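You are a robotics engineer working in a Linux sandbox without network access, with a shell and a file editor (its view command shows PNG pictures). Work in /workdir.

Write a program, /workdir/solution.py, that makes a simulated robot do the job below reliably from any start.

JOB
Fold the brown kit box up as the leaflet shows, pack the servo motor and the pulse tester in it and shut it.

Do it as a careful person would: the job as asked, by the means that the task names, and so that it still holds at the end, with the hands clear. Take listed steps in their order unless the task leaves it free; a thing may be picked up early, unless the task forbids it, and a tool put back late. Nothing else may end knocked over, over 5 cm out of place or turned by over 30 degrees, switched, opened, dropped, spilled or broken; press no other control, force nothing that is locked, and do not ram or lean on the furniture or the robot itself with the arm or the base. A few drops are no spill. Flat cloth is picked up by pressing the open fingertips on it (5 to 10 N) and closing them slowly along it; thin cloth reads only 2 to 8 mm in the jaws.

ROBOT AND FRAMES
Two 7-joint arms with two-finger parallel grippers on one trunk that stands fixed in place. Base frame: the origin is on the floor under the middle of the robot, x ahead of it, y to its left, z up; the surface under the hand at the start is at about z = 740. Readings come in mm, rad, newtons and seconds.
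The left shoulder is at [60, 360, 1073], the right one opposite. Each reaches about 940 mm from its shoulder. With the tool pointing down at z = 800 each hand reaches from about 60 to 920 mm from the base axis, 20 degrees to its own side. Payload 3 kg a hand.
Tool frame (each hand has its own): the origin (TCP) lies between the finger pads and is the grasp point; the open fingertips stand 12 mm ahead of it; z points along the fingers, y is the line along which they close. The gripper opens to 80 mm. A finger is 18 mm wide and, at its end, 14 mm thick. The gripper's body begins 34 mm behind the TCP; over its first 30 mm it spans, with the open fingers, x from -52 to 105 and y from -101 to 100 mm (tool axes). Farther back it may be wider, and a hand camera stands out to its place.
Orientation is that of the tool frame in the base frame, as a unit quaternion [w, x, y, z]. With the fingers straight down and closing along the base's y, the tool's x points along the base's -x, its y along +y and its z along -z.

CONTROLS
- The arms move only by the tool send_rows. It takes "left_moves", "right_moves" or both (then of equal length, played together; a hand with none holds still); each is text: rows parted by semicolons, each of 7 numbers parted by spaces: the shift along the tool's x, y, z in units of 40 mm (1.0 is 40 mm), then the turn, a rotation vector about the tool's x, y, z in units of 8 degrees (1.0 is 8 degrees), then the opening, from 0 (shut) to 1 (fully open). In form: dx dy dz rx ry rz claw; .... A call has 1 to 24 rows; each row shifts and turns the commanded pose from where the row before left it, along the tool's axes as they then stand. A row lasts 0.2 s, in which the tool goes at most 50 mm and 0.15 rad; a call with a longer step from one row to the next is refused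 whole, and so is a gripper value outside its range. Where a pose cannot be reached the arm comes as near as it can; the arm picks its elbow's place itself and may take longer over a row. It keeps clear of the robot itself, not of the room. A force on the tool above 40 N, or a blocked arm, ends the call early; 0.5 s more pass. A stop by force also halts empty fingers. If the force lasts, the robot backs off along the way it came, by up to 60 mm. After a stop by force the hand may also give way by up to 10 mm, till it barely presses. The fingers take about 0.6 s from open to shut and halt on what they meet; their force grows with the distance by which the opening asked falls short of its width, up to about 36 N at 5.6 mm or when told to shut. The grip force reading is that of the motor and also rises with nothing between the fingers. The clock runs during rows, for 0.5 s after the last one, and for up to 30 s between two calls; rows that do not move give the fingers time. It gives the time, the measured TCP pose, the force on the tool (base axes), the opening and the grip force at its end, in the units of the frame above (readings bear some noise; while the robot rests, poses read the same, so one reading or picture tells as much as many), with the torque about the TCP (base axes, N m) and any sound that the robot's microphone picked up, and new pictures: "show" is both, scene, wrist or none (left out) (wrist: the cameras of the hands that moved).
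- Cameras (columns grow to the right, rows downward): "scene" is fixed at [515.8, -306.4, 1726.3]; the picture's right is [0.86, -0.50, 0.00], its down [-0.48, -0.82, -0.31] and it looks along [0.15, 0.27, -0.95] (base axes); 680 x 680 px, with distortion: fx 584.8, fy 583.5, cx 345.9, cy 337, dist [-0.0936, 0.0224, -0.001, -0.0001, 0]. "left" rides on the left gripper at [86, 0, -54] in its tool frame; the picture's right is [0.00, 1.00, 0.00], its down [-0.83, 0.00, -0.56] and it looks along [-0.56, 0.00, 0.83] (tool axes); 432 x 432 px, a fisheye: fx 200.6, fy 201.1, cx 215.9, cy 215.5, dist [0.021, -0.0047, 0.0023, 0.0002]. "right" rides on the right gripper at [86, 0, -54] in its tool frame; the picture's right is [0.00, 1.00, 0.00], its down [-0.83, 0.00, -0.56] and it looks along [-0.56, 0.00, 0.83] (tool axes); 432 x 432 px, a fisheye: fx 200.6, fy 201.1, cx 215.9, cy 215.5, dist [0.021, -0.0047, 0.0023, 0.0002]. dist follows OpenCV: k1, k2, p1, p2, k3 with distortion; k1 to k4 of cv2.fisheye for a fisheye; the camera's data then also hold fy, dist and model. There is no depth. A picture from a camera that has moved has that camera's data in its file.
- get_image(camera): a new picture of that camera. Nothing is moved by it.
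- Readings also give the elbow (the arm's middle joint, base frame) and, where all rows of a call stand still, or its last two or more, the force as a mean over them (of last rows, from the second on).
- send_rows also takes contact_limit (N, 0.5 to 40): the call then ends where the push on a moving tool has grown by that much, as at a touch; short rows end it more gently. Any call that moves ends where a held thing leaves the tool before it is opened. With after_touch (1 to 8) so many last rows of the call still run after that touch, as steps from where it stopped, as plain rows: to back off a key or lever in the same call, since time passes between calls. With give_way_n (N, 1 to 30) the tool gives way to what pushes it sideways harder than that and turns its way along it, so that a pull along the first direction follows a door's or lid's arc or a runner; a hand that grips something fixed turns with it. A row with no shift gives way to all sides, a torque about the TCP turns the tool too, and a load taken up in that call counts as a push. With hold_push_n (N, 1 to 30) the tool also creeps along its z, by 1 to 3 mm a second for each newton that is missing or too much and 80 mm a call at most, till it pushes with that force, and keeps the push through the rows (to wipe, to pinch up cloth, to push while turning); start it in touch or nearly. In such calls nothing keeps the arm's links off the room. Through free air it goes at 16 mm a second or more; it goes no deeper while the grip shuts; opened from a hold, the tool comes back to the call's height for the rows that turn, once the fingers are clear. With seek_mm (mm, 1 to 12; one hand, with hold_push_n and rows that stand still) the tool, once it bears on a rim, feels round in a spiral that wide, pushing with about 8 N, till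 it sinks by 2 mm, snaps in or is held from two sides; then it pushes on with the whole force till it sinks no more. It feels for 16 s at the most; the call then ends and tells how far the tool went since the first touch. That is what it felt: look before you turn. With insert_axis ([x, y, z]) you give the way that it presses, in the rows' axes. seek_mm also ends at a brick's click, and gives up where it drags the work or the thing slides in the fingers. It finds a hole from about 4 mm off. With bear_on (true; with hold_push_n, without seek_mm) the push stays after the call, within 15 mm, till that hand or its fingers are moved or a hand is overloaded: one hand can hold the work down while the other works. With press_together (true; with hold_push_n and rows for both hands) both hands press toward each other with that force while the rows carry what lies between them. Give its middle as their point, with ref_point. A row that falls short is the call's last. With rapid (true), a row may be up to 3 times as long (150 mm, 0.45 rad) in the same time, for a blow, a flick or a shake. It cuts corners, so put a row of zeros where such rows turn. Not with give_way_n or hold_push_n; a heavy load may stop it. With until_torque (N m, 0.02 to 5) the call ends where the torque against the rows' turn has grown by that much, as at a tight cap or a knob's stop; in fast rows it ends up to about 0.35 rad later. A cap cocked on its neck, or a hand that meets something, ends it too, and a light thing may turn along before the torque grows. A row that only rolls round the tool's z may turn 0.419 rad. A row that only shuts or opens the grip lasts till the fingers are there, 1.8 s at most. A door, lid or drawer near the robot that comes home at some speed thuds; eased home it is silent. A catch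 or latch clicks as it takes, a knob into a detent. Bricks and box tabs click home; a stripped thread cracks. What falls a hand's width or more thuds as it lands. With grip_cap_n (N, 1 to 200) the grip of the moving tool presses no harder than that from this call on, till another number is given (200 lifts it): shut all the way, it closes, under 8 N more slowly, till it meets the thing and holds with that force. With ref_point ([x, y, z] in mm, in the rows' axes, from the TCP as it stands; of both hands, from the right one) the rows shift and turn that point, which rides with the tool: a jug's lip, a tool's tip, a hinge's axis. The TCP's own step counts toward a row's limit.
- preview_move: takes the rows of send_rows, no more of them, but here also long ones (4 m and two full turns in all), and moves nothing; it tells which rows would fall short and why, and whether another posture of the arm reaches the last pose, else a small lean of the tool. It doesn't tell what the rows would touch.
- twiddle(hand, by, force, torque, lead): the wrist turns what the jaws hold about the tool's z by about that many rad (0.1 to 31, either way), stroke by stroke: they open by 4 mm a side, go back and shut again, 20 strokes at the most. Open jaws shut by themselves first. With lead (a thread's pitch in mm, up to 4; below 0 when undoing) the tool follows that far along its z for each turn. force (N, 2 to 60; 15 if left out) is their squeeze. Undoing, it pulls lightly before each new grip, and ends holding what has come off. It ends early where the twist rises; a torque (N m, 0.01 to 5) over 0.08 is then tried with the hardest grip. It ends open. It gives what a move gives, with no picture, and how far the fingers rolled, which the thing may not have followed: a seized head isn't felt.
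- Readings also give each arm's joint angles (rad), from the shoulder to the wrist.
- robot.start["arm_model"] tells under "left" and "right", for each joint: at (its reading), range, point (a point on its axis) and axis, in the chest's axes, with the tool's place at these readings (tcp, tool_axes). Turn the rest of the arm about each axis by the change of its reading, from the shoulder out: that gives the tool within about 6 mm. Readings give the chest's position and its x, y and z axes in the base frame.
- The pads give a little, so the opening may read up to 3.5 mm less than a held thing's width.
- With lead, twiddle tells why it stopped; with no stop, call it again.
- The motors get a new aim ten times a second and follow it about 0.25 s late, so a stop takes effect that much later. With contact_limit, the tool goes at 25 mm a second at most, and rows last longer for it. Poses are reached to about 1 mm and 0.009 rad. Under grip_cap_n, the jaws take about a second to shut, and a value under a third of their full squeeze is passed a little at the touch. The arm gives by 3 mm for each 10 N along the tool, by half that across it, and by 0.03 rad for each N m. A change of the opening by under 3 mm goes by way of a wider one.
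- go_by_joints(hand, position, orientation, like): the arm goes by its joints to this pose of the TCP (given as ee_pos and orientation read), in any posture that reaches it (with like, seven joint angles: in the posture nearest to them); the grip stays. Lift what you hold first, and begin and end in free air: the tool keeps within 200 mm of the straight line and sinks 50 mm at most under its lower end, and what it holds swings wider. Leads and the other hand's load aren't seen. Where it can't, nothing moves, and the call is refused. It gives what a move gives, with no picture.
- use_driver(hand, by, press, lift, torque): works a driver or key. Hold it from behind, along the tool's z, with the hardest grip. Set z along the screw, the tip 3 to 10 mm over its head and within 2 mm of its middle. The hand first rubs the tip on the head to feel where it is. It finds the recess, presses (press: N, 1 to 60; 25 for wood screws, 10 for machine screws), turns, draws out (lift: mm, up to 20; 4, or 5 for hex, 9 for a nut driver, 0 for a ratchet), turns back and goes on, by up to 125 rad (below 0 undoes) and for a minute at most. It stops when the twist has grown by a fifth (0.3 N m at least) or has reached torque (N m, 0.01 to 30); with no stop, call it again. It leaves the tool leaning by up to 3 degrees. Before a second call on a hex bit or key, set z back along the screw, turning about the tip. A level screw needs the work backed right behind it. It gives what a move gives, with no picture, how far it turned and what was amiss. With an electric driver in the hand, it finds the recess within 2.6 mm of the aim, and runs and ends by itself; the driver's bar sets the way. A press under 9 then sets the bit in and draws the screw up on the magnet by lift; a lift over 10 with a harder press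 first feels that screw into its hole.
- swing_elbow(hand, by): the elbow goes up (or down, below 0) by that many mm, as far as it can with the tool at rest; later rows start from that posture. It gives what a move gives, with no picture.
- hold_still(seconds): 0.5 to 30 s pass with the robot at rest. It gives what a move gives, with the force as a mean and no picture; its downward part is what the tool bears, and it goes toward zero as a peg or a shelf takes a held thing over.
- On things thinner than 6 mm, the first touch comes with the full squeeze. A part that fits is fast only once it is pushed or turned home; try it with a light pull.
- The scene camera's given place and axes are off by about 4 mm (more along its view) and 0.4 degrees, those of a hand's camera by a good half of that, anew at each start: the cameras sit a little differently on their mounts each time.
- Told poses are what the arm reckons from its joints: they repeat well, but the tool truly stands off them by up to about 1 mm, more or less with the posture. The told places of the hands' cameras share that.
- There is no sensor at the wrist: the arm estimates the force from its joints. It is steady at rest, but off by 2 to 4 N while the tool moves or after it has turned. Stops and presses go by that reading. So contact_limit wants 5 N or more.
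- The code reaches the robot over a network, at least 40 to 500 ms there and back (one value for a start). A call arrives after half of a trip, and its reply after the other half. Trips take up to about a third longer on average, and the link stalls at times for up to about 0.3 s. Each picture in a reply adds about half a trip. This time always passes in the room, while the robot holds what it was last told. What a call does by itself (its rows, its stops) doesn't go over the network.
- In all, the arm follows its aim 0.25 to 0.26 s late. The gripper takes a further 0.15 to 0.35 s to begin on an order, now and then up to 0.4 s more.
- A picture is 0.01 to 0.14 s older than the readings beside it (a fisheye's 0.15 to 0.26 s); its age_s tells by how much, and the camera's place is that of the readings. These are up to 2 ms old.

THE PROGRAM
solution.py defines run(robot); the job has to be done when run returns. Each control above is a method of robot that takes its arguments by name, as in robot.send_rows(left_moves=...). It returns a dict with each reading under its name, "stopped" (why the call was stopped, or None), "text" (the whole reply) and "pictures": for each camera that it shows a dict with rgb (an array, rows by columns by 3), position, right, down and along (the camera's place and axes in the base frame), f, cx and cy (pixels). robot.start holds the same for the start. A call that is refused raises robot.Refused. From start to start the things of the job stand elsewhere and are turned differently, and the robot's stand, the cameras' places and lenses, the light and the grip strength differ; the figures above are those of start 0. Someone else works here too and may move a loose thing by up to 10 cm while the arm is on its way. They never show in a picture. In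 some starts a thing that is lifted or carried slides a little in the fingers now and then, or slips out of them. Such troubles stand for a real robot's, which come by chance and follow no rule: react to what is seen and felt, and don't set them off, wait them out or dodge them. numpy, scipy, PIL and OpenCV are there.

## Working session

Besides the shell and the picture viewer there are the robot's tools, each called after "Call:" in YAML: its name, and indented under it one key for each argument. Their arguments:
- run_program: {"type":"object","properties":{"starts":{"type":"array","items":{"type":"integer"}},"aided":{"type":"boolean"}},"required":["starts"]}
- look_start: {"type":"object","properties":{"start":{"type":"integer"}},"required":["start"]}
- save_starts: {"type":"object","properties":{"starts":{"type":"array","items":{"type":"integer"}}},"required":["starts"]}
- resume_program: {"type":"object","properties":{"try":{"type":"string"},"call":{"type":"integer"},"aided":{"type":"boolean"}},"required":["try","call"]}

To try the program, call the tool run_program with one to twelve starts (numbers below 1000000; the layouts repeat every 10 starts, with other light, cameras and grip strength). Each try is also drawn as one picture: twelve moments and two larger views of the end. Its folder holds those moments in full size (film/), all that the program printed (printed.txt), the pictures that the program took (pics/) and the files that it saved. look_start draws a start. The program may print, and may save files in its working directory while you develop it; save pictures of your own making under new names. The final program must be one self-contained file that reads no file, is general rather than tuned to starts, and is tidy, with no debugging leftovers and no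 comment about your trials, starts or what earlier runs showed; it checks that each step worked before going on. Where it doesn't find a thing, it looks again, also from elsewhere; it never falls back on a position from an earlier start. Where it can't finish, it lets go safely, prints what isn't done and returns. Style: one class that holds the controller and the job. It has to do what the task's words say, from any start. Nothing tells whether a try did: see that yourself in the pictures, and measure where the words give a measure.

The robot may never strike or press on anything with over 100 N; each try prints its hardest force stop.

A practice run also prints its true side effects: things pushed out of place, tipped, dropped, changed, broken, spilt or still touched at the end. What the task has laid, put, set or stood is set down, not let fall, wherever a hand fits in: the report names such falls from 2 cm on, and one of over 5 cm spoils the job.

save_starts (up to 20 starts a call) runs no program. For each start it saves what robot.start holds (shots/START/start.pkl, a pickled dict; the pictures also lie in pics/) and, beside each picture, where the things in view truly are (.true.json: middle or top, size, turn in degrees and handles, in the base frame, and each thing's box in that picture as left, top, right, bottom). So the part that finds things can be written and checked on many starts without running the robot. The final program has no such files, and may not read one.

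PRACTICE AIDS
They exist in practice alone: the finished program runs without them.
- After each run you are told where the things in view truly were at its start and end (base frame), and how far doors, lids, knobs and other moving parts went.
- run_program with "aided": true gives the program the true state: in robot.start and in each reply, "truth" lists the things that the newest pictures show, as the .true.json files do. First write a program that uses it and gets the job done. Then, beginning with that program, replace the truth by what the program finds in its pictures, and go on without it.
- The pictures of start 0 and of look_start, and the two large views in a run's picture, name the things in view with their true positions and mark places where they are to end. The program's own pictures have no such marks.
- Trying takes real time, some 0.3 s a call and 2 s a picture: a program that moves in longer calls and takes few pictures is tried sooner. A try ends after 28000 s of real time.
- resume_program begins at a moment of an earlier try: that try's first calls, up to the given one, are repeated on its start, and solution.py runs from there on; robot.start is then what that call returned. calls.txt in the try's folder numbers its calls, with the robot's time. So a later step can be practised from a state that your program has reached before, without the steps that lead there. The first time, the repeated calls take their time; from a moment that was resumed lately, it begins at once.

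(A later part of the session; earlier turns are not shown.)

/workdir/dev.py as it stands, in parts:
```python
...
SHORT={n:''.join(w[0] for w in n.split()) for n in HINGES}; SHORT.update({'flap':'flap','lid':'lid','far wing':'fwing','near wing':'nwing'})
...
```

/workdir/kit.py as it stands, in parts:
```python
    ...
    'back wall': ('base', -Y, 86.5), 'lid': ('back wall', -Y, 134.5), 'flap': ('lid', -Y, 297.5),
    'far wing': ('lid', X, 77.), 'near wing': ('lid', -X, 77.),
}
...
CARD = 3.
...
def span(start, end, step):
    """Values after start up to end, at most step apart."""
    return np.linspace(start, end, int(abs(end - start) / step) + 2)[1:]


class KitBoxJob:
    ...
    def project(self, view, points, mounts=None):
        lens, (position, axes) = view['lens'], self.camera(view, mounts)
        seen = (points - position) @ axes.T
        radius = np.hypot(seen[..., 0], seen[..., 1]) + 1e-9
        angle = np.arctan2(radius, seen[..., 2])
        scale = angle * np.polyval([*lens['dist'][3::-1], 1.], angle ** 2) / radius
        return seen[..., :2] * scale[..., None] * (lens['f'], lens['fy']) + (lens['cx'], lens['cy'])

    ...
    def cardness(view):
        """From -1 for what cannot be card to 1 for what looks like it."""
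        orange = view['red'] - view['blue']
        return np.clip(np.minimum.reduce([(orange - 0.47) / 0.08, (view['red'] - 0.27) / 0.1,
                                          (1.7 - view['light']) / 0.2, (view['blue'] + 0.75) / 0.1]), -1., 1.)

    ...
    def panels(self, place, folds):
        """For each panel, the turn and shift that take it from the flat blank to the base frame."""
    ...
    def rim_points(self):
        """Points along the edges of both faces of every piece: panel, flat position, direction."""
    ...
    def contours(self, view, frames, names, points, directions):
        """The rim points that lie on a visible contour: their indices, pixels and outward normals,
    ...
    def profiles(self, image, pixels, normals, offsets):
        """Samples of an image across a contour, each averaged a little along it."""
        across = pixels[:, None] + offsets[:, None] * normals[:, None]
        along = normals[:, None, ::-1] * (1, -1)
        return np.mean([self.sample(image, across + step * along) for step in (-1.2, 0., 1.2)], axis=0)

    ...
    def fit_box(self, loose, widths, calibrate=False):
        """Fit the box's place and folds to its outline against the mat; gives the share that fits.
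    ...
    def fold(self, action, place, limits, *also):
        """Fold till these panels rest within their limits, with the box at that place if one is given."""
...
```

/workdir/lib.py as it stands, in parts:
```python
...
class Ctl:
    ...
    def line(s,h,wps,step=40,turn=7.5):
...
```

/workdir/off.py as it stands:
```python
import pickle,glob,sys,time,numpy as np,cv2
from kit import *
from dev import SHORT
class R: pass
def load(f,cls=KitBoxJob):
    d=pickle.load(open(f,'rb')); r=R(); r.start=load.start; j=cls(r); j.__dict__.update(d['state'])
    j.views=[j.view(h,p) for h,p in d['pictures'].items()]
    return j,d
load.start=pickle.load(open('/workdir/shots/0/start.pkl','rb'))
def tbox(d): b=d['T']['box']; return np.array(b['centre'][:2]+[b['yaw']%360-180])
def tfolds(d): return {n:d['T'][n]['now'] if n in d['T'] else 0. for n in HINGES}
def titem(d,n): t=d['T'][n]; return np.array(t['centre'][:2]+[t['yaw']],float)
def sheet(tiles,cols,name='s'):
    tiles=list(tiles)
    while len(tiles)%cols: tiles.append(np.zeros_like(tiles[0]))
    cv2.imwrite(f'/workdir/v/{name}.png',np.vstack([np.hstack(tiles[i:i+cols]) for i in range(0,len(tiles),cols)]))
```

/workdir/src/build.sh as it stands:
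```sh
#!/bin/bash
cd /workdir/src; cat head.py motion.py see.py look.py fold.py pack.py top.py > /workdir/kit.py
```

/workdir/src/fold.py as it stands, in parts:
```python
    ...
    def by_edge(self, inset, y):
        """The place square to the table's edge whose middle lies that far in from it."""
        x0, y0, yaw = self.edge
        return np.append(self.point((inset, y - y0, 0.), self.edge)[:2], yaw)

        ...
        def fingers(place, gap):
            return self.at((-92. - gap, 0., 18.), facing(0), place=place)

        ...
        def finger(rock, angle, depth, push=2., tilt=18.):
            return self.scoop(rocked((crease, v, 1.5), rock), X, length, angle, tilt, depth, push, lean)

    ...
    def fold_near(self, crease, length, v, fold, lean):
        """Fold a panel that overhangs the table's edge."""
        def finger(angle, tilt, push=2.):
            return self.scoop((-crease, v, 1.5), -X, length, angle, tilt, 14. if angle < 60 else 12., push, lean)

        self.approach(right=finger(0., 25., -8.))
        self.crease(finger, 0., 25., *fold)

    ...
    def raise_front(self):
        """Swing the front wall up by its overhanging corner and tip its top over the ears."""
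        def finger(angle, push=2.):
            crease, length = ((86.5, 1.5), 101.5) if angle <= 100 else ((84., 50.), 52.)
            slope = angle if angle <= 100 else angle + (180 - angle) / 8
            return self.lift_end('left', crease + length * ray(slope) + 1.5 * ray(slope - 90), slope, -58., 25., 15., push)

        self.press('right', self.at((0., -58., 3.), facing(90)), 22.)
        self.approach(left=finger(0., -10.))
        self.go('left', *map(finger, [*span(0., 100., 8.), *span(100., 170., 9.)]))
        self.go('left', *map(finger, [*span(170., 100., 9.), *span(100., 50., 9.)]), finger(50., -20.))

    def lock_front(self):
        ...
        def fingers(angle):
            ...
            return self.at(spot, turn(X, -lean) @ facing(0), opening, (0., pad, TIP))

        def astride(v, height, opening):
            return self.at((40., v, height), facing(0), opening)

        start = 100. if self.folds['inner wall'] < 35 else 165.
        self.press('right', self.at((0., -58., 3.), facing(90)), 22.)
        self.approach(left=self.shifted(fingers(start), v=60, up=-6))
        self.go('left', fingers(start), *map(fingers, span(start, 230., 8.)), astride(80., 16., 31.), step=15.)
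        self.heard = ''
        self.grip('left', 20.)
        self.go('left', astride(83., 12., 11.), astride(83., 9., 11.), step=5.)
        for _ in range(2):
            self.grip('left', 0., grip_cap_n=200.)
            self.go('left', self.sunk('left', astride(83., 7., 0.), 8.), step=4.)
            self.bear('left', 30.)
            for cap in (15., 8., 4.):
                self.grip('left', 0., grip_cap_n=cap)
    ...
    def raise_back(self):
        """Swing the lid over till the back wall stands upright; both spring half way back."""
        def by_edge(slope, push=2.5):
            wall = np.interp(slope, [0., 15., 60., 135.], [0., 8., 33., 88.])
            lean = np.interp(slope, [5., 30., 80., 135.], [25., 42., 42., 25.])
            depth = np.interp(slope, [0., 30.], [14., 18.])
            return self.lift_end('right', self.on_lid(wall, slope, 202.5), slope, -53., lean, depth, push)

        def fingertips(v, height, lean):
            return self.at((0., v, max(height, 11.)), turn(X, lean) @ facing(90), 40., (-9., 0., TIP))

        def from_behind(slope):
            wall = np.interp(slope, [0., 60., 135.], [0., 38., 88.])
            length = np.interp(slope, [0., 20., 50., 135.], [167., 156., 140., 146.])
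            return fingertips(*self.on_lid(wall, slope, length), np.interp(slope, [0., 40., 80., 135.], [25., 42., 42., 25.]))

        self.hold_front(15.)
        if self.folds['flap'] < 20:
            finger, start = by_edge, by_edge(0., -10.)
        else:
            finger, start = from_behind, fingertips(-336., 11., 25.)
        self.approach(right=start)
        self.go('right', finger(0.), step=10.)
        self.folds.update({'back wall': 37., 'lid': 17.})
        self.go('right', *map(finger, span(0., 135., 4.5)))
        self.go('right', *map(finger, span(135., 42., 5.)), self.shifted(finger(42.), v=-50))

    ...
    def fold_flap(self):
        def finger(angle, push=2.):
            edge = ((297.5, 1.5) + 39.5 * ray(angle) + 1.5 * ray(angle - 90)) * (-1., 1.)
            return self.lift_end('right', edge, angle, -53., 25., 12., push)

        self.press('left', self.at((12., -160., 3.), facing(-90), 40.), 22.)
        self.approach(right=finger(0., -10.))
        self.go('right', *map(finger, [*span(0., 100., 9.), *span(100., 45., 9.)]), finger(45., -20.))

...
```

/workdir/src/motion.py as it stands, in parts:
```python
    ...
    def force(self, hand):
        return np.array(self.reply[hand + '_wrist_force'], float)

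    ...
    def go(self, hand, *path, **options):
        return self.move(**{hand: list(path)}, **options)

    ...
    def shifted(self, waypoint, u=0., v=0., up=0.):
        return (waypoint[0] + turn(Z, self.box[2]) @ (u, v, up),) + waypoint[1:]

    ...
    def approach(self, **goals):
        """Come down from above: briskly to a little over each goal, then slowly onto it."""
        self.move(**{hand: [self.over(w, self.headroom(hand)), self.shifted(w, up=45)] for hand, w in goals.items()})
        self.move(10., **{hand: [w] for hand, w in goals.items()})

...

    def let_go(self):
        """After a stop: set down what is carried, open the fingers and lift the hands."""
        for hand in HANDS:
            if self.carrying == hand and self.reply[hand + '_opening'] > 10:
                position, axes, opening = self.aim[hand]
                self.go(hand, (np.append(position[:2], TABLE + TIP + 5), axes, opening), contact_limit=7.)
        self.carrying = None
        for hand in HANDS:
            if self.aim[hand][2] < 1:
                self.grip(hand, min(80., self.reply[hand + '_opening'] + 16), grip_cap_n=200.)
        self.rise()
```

View /workdir/v/s.png

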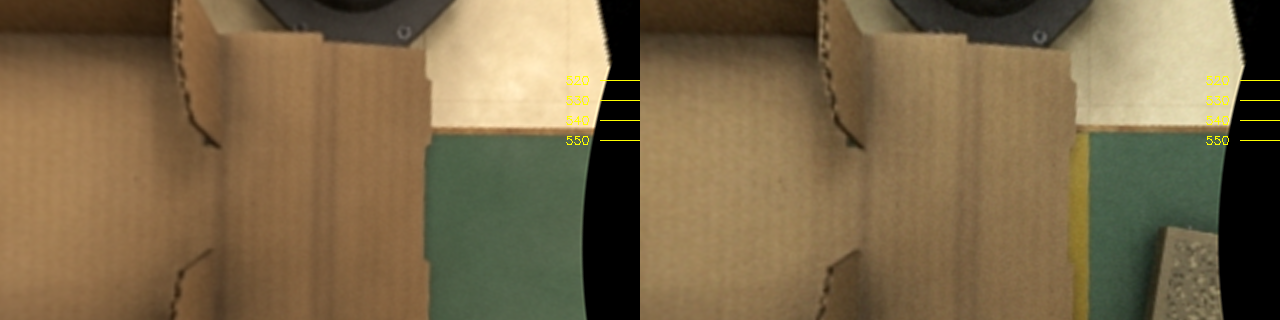

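```bash
cd /workdir; python3 - <<'EOF'
p='src/fold.py'; s=open(p).read()
s=s.replace("""        self.approach(right=finger(0., 25., -8.))
""","""        self.approach(right=self.shifted(finger(0., 25., -8.), u=-8))
""")
s=s.replace("""        self.approach(left=finger(0., -10.))
        self.go('left', *map(finger, [*span(0., 100., 8.), *span(100., 170., 9.)]))""","""        self.approach(left=self.shifted(finger(0., -10.), v=9))
        self.go('left', finger(0., -6.), *map(finger, [0., *span(0., 100., 8.), *span(100., 170., 9.)]))""")
s=s.replace("finger, start = by_edge, by_edge(0., -10.)","finger, start = by_edge, self.shifted(by_edge(0., -10.), v=-6)")
s=s.replace("""        self.approach(right=finger(0., -10.))
        self.go('right', *map(finger, [*span(0., 100., 9.), *span(100., 45., 9.)]), finger(45., -20.))""","""        self.approach(right=self.shifted(finger(0., -10.), v=-6))
        self.go('right', finger(0., -6.), *map(finger, [0., *span(0., 100., 9.), *span(100., 45., 9.)]), finger(45., -20.))""")
s=s.replace("""        self.go('left', fingers(start), *map(fingers, span(start, 230., 8.)), astride(80., 16., 31.), step=15.)
""","""        self.go('left', fingers(start), *map(fingers, span(start, 180., 8.)), step=15.)
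        for angle in span(180., 230., 8.):
            self.ease('left', fingers(angle))
        self.ease('left', astride(80., 16., 31.))
""")
open(p,'w').write(s)
p='src/motion.py'; s=open(p).read()
s=s.replace("""    def let_go(self):""","""    def ease(self, hand, waypoint):
        \"\"\"Take a short step and, if the card wedges, give it time to slip free.\"\"\"
        self.go(hand, waypoint, step=3.)
        for _ in range(6):
            if np.linalg.norm(self.force(hand)) < 9:
                return
            self.reply = self.robot.hold_still(seconds=1.5)

    def let_go(self):""")
open(p,'w').write(s)
EOF
src/build.sh; ls runs/035_start5/box*; cat > tv3.py <<'EOF'
from off import *
tiles=[]
for f in sys.argv[2:]:
    j,d=load(f); print(f,d['changed'],{SHORT[n]:round(a) for n,a in tfolds(d).items() if abs(a)>2})
    for v in j.views:
        im=v['lens']['rgb'][:,:,::-1].copy()[:380]
        cv2.putText(im,f[-10:-6],(3,16),0,0.55,(0,255,255),1); tiles.append(im)
sheet(tiles,int(sys.argv[1]))
EOF
python3 tv3.py 4 $(ls runs/035_start5/box*.pkl | sed -n '3,8p')
```

```text
runs/035_start5/box_0022_x.pkl
runs/035_start5/box_0036_x.pkl
runs/035_start5/box_0048_x.pkl
runs/035_start5/box_0060_x.pkl
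runs/035_start5/box_0084_x.pkl
runs/035_start5/box_0103_x.pkl
runs/035_start5/box_0115_x.pkl
runs/035_start5/box_0144_x.pkl
runs/035_start5/box_0148_x.pkl
runs/035_start5/box_0157_x.pkl
runs/035_start5/box_0171_x.pkl
runs/035_start5/box_0182_x.pkl
runs/035_start5/box_0195_x.pkl
runs/035_start5/box_0207_x.pkl
runs/035_start5/box_0218_x.pkl
runs/035_start5/box_0222_x.pkl
runs/035_start5/box_0230_x.pkl
runs/035_start5/box_0244_x.pkl
runs/035_start5/box_0259_x.pkl
runs/035_start5/box_0272_x.pkl
runs/035_start5/box_0288_x.pkl
runs/035_start5/box_0295_x.pkl
runs/035_start5/box_0048_x.pkl ('far side', 'far front ear', 'far back ear') {'fs': 79, 'ffe': -7, 'fbe': -7}
runs/035_start5/box_0060_x.pkl ('near side', 'near front ear', 'near back ear') {'fs': 79, 'ns': 82, 'ffe': -7, 'nfe': -17, 'fbe': -7, 'nbe': -17}
runs/035_start5/box_0084_x.pkl ('far back ear', 'near back ear') {'fs': 78, 'ns': 81, 'ffe': -6, 'nfe': -17, 'fbe': 86, 'nbe': 87}
runs/035_start5/box_0103_x.pkl ('far front ear', 'near front ear') {'fs': 79, 'ns': 82, 'ffe': 85, 'nfe': 89, 'fbe': 86, 'nbe': 87}
runs/035_start5/box_0115_x.pkl ('front wall', 'wall top', 'inner wall') {'fs': 80, 'ns': 82, 'ffe': 85, 'nfe': 89, 'fbe': 86, 'nbe': 87, 'fw': 49, 'wt': 28}
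runs/035_start5/box_0144_x.pkl ('front wall', 'wall top', 'inner wall') {'fs': 89, 'ns': 89, 'ffe': 90, 'nfe': 90, 'fbe': 85, 'nbe': 86, 'fw': 90, 'wt': 80, 'iw': 99}
```

View /workdir/v/s.png

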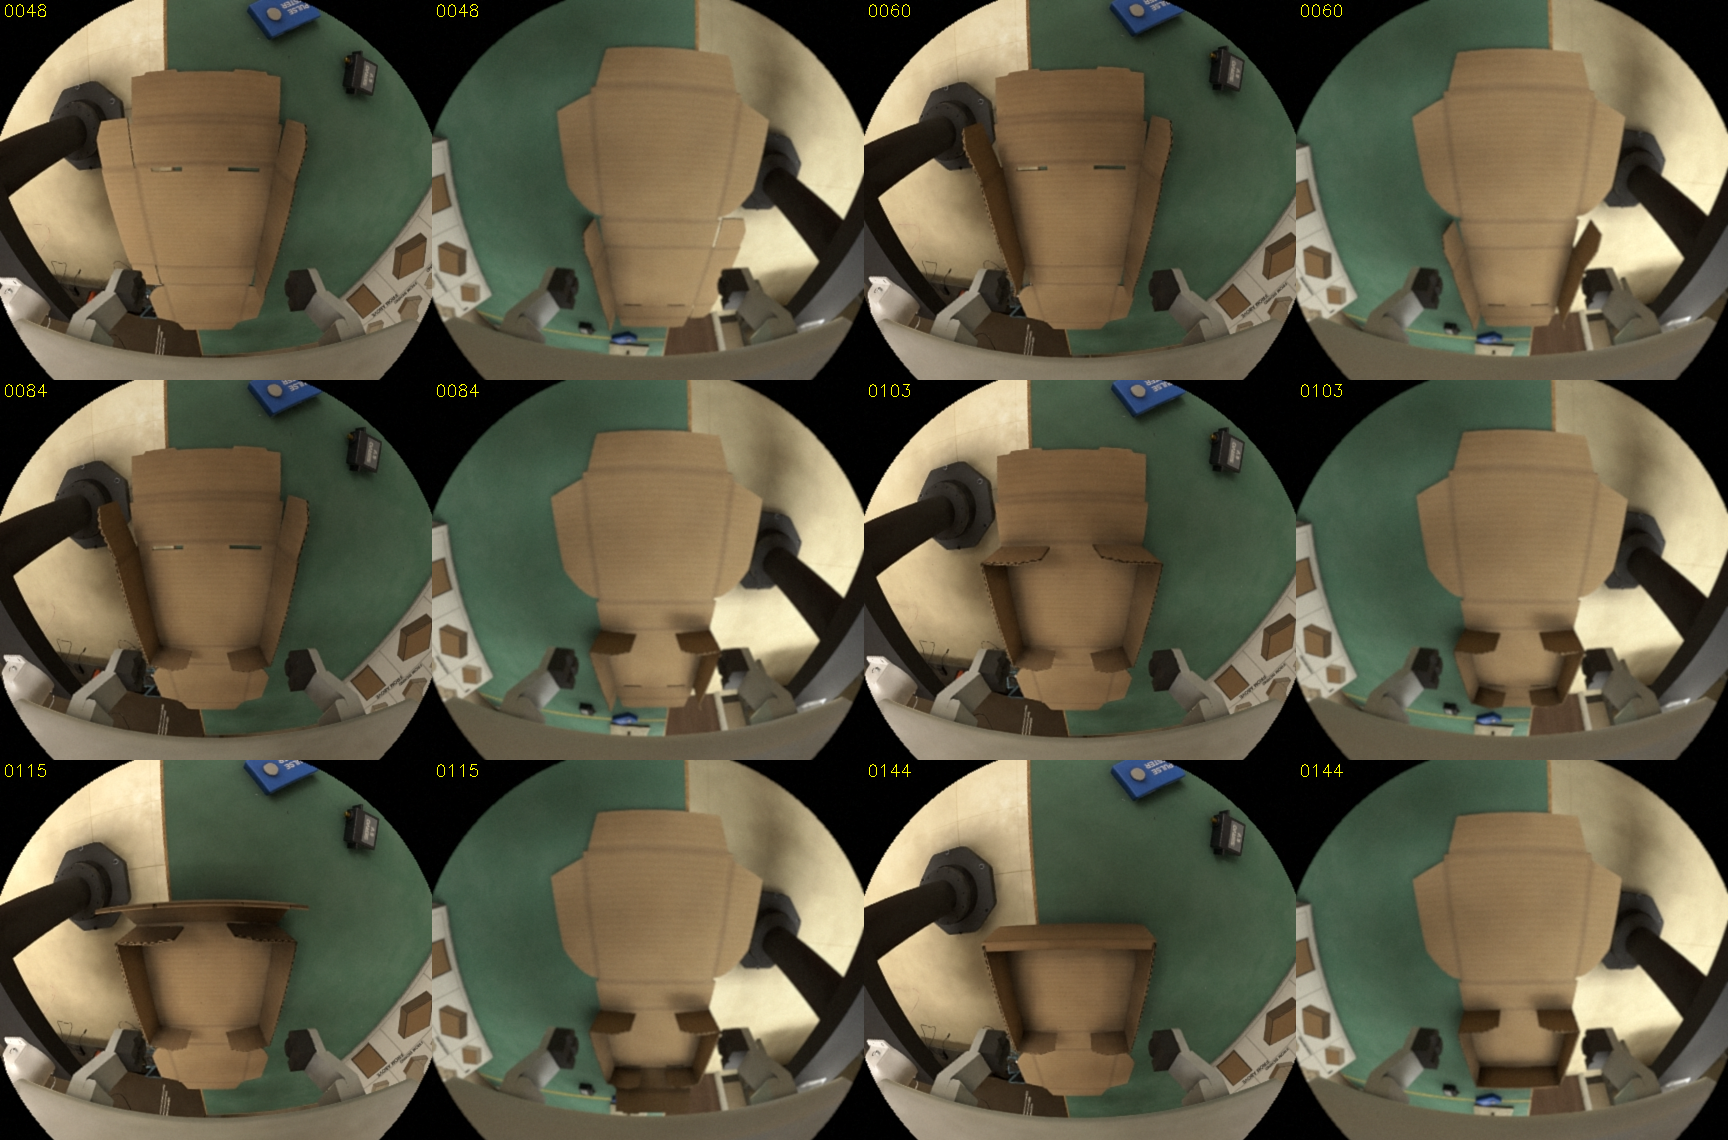

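```bash
cd /workdir; python3 tv3.py 4 $(ls runs/035_start5/box*.pkl | sed -n '11p;14p;15p;18p;20p;21p')
```

```text
runs/035_start5/box_0171_x.pkl ('back wall', 'lid') {'fs': 89, 'ns': 89, 'ffe': 90, 'nfe': 90, 'fbe': 86, 'nbe': 87, 'fw': 90, 'wt': 78, 'iw': 101, 'bw': 36, 'lid': 17}
runs/035_start5/box_0207_x.pkl ('near wing',) {'fs': 89, 'ns': 89, 'ffe': 90, 'nfe': 90, 'fbe': 86, 'nbe': 87, 'fw': 90, 'wt': 78, 'iw': 101, 'bw': 4, 'lid': 5, 'fwing': 96, 'nwing': 97}
runs/035_start5/box_0218_x.pkl ('flap',) {'fs': 89, 'ns': 89, 'ffe': 90, 'nfe': 90, 'fbe': 86, 'nbe': 87, 'fw': 90, 'wt': 78, 'iw': 101, 'bw': 4, 'lid': 5, 'flap': 47, 'fwing': 96, 'nwing': 97}
runs/035_start5/box_0244_x.pkl ('back wall', 'lid') {'fs': 89, 'ns': 89, 'ffe': 90, 'nfe': 90, 'fbe': 86, 'nbe': 87, 'fw': 90, 'wt': 76, 'iw': 103, 'bw': 37, 'lid': 17, 'flap': 47, 'fwing': 96, 'nwing': 97}
runs/035_start5/box_0272_x.pkl () {'fs': 89, 'ns': 89, 'ffe': 90, 'nfe': 90, 'fbe': 86, 'nbe': 87, 'fw': 90, 'wt': 76, 'iw': 103, 'bw': 37, 'lid': 17, 'flap': 47, 'fwing': 96, 'nwing': 97}
runs/035_start5/box_0288_x.pkl ('back wall', 'lid', 'flap') {'fs': 89, 'ns': 89, 'ffe': 90, 'nfe': 90, 'fbe': 90, 'nbe': 90, 'fw': 90, 'wt': 76, 'iw': 103, 'bw': 88, 'lid': 94, 'flap': 86, 'fwing': 96, 'nwing': 96}
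```

View /workdir/v/s.png

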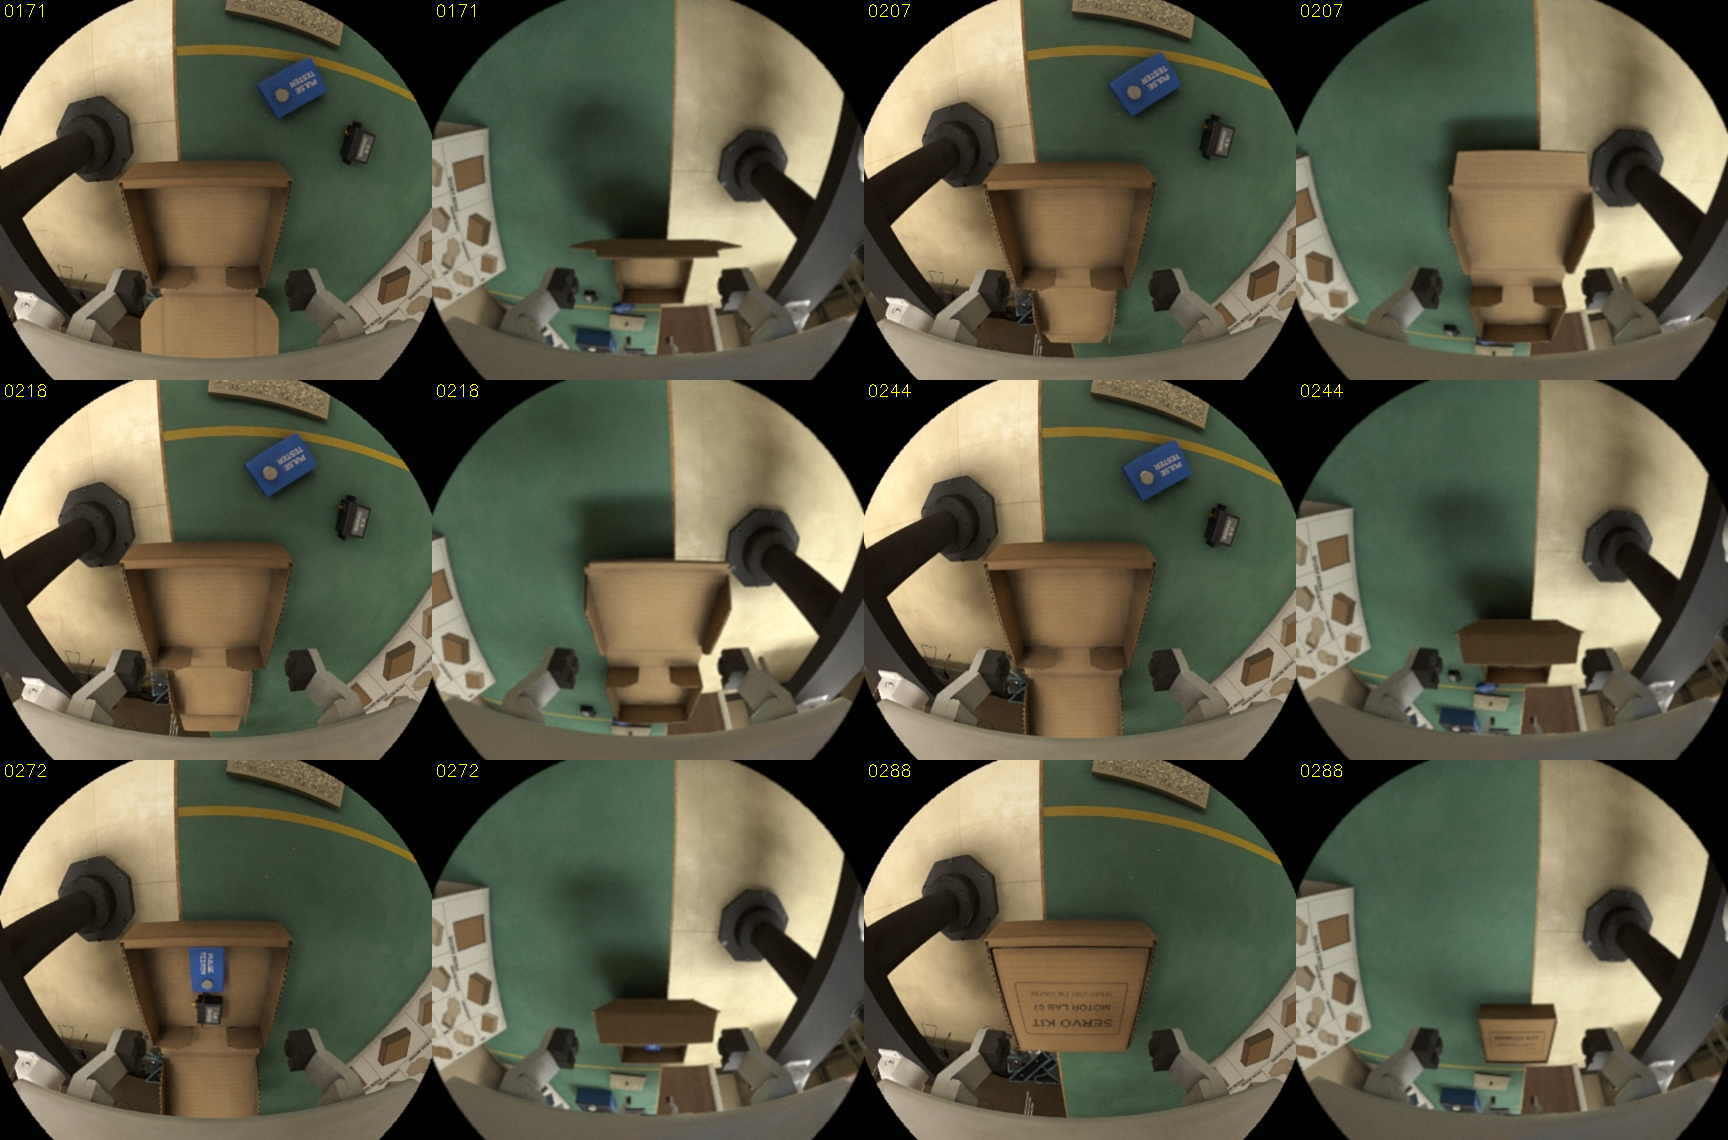

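```bash
cd /workdir; nproc; cat > tv4.py <<'EOF'
from off import *
from multiprocessing import Pool
cv2.setNumThreads(1)
class J(KitBoxJob):
    def terms(self, folds, rim):
        frames = self.panels(self.box, folds)
        out=[]
        for view in self.views:
            card = view.setdefault('card', self.cardness(view) * view['valid']) if 'card' not in view else view['card']
            if 'shade' not in view: view['shade']=np.log(view['light'])
            mask = np.zeros(card.shape, np.uint8)
            for name, outline in self.pieces:
                ring = (outline[:, None] + np.arange(4)[:, None] / 4 * (np.roll(outline, -1, axis=0) - outline)[:, None]).reshape(-1, 2)
                placed = np.insert(ring, 2, CARD / 2, axis=1) @ frames[name][0].T + frames[name][1]
                cv2.fillPoly(mask, [np.int32(8 * self.project(view, placed))], 1, shift=3)
            keep, pixels, normals, backed = self.contours(view, frames, *rim)
            shade = self.profiles(view['shade'], pixels, normals, np.arange(-1.5, 1.6, 1.))
            red = self.profiles(view['red'], pixels, normals, np.arange(-1.5, 1.6, 1.))
            step = np.hypot(shade[:, 2:] - shade[:, :-2], red[:, 2:] - red[:, :-2]).max(axis=1)
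            e=np.tanh(step / 0.12) - 0.45
            out.append((card[mask > 0].sum(), e[backed].sum(), e[~backed].sum()))
        return np.sum(out,axis=0)
if __name__=='__main__':
    import matplotlib; matplotlib.use('Agg'); import matplotlib.pyplot as plt
EOF
python3 -c "import matplotlib" ; cat > t6.py <<'EOF'
from tv4 import *
np.set_printoptions(precision=0,suppress=True,linewidth=250)
def one(a):
    f,h=a
    j,d=load(f,J); j.folds=tfolds(d); j.box=tbox(d); j.fit_box((),(5.,3.,3.)); j.folds=tfolds(d); rim=j.rim_points()
    A=np.arange(-24,130,2.); t0=time.time()
    T=np.array([j.terms({**j.folds,h:a},rim) for a in A]); dt=(time.time()-t0)/len(A)
    im=np.full((200,400,3),255,np.uint8)
    T=T-T[np.argmin(abs(A-j.folds[h]))]
    for k,(c,sc) in enumerate((((0,0,0),1/15),((0,0,255),2),((255,0,0),2))):
        cv2.polylines(im,[np.int32(np.c_[(A+24)*2.5,50-T[:,k]*sc])],False,c)
    x=int((j.folds[h]+24)*2.5); cv2.line(im,(x,0),(x,200),(0,160,0)); cv2.rectangle(im,(0,0),(399,199),(128,128,128))
    cv2.putText(im,f'{f[-10:-6]} {h} {j.folds[h]:.0f} {dt*1000:.0f}ms',(3,14),0,0.45,(0,0,0),1)
    return im
P='runs/035_start5/box_%04d_x.pkl'
L=[(48,'far side'),(60,'near side'),(60,'near back ear'),(84,'far back ear'),(84,'near back ear'),(103,'far front ear'),(103,'near front ear'),(115,'front wall'),(115,'wall top'),(115,'inner wall'),(144,'front wall'),(144,'wall top'),(144,'inner wall'),(171,'back wall'),(171,'lid'),(207,'far wing'),(207,'near wing'),(218,'flap'),(244,'lid'),(288,'lid'),(288,'back wall'),(288,'flap'),(182,'back wall'),(182,'lid')]
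with Pool(8) as p: sheet(p.map(one,[(P%n,h) for n,h in L]),4)
EOF
OMP_NUM_THREADS=1 OPENBLAS_NUM_THREADS=1 python3 t6.py
```

```text
2Traceback (most recent call last):
  File "<string>", line 1, in <module>
    import matplotlib
ModuleNotFoundError: No module named 'matplotlib'
```

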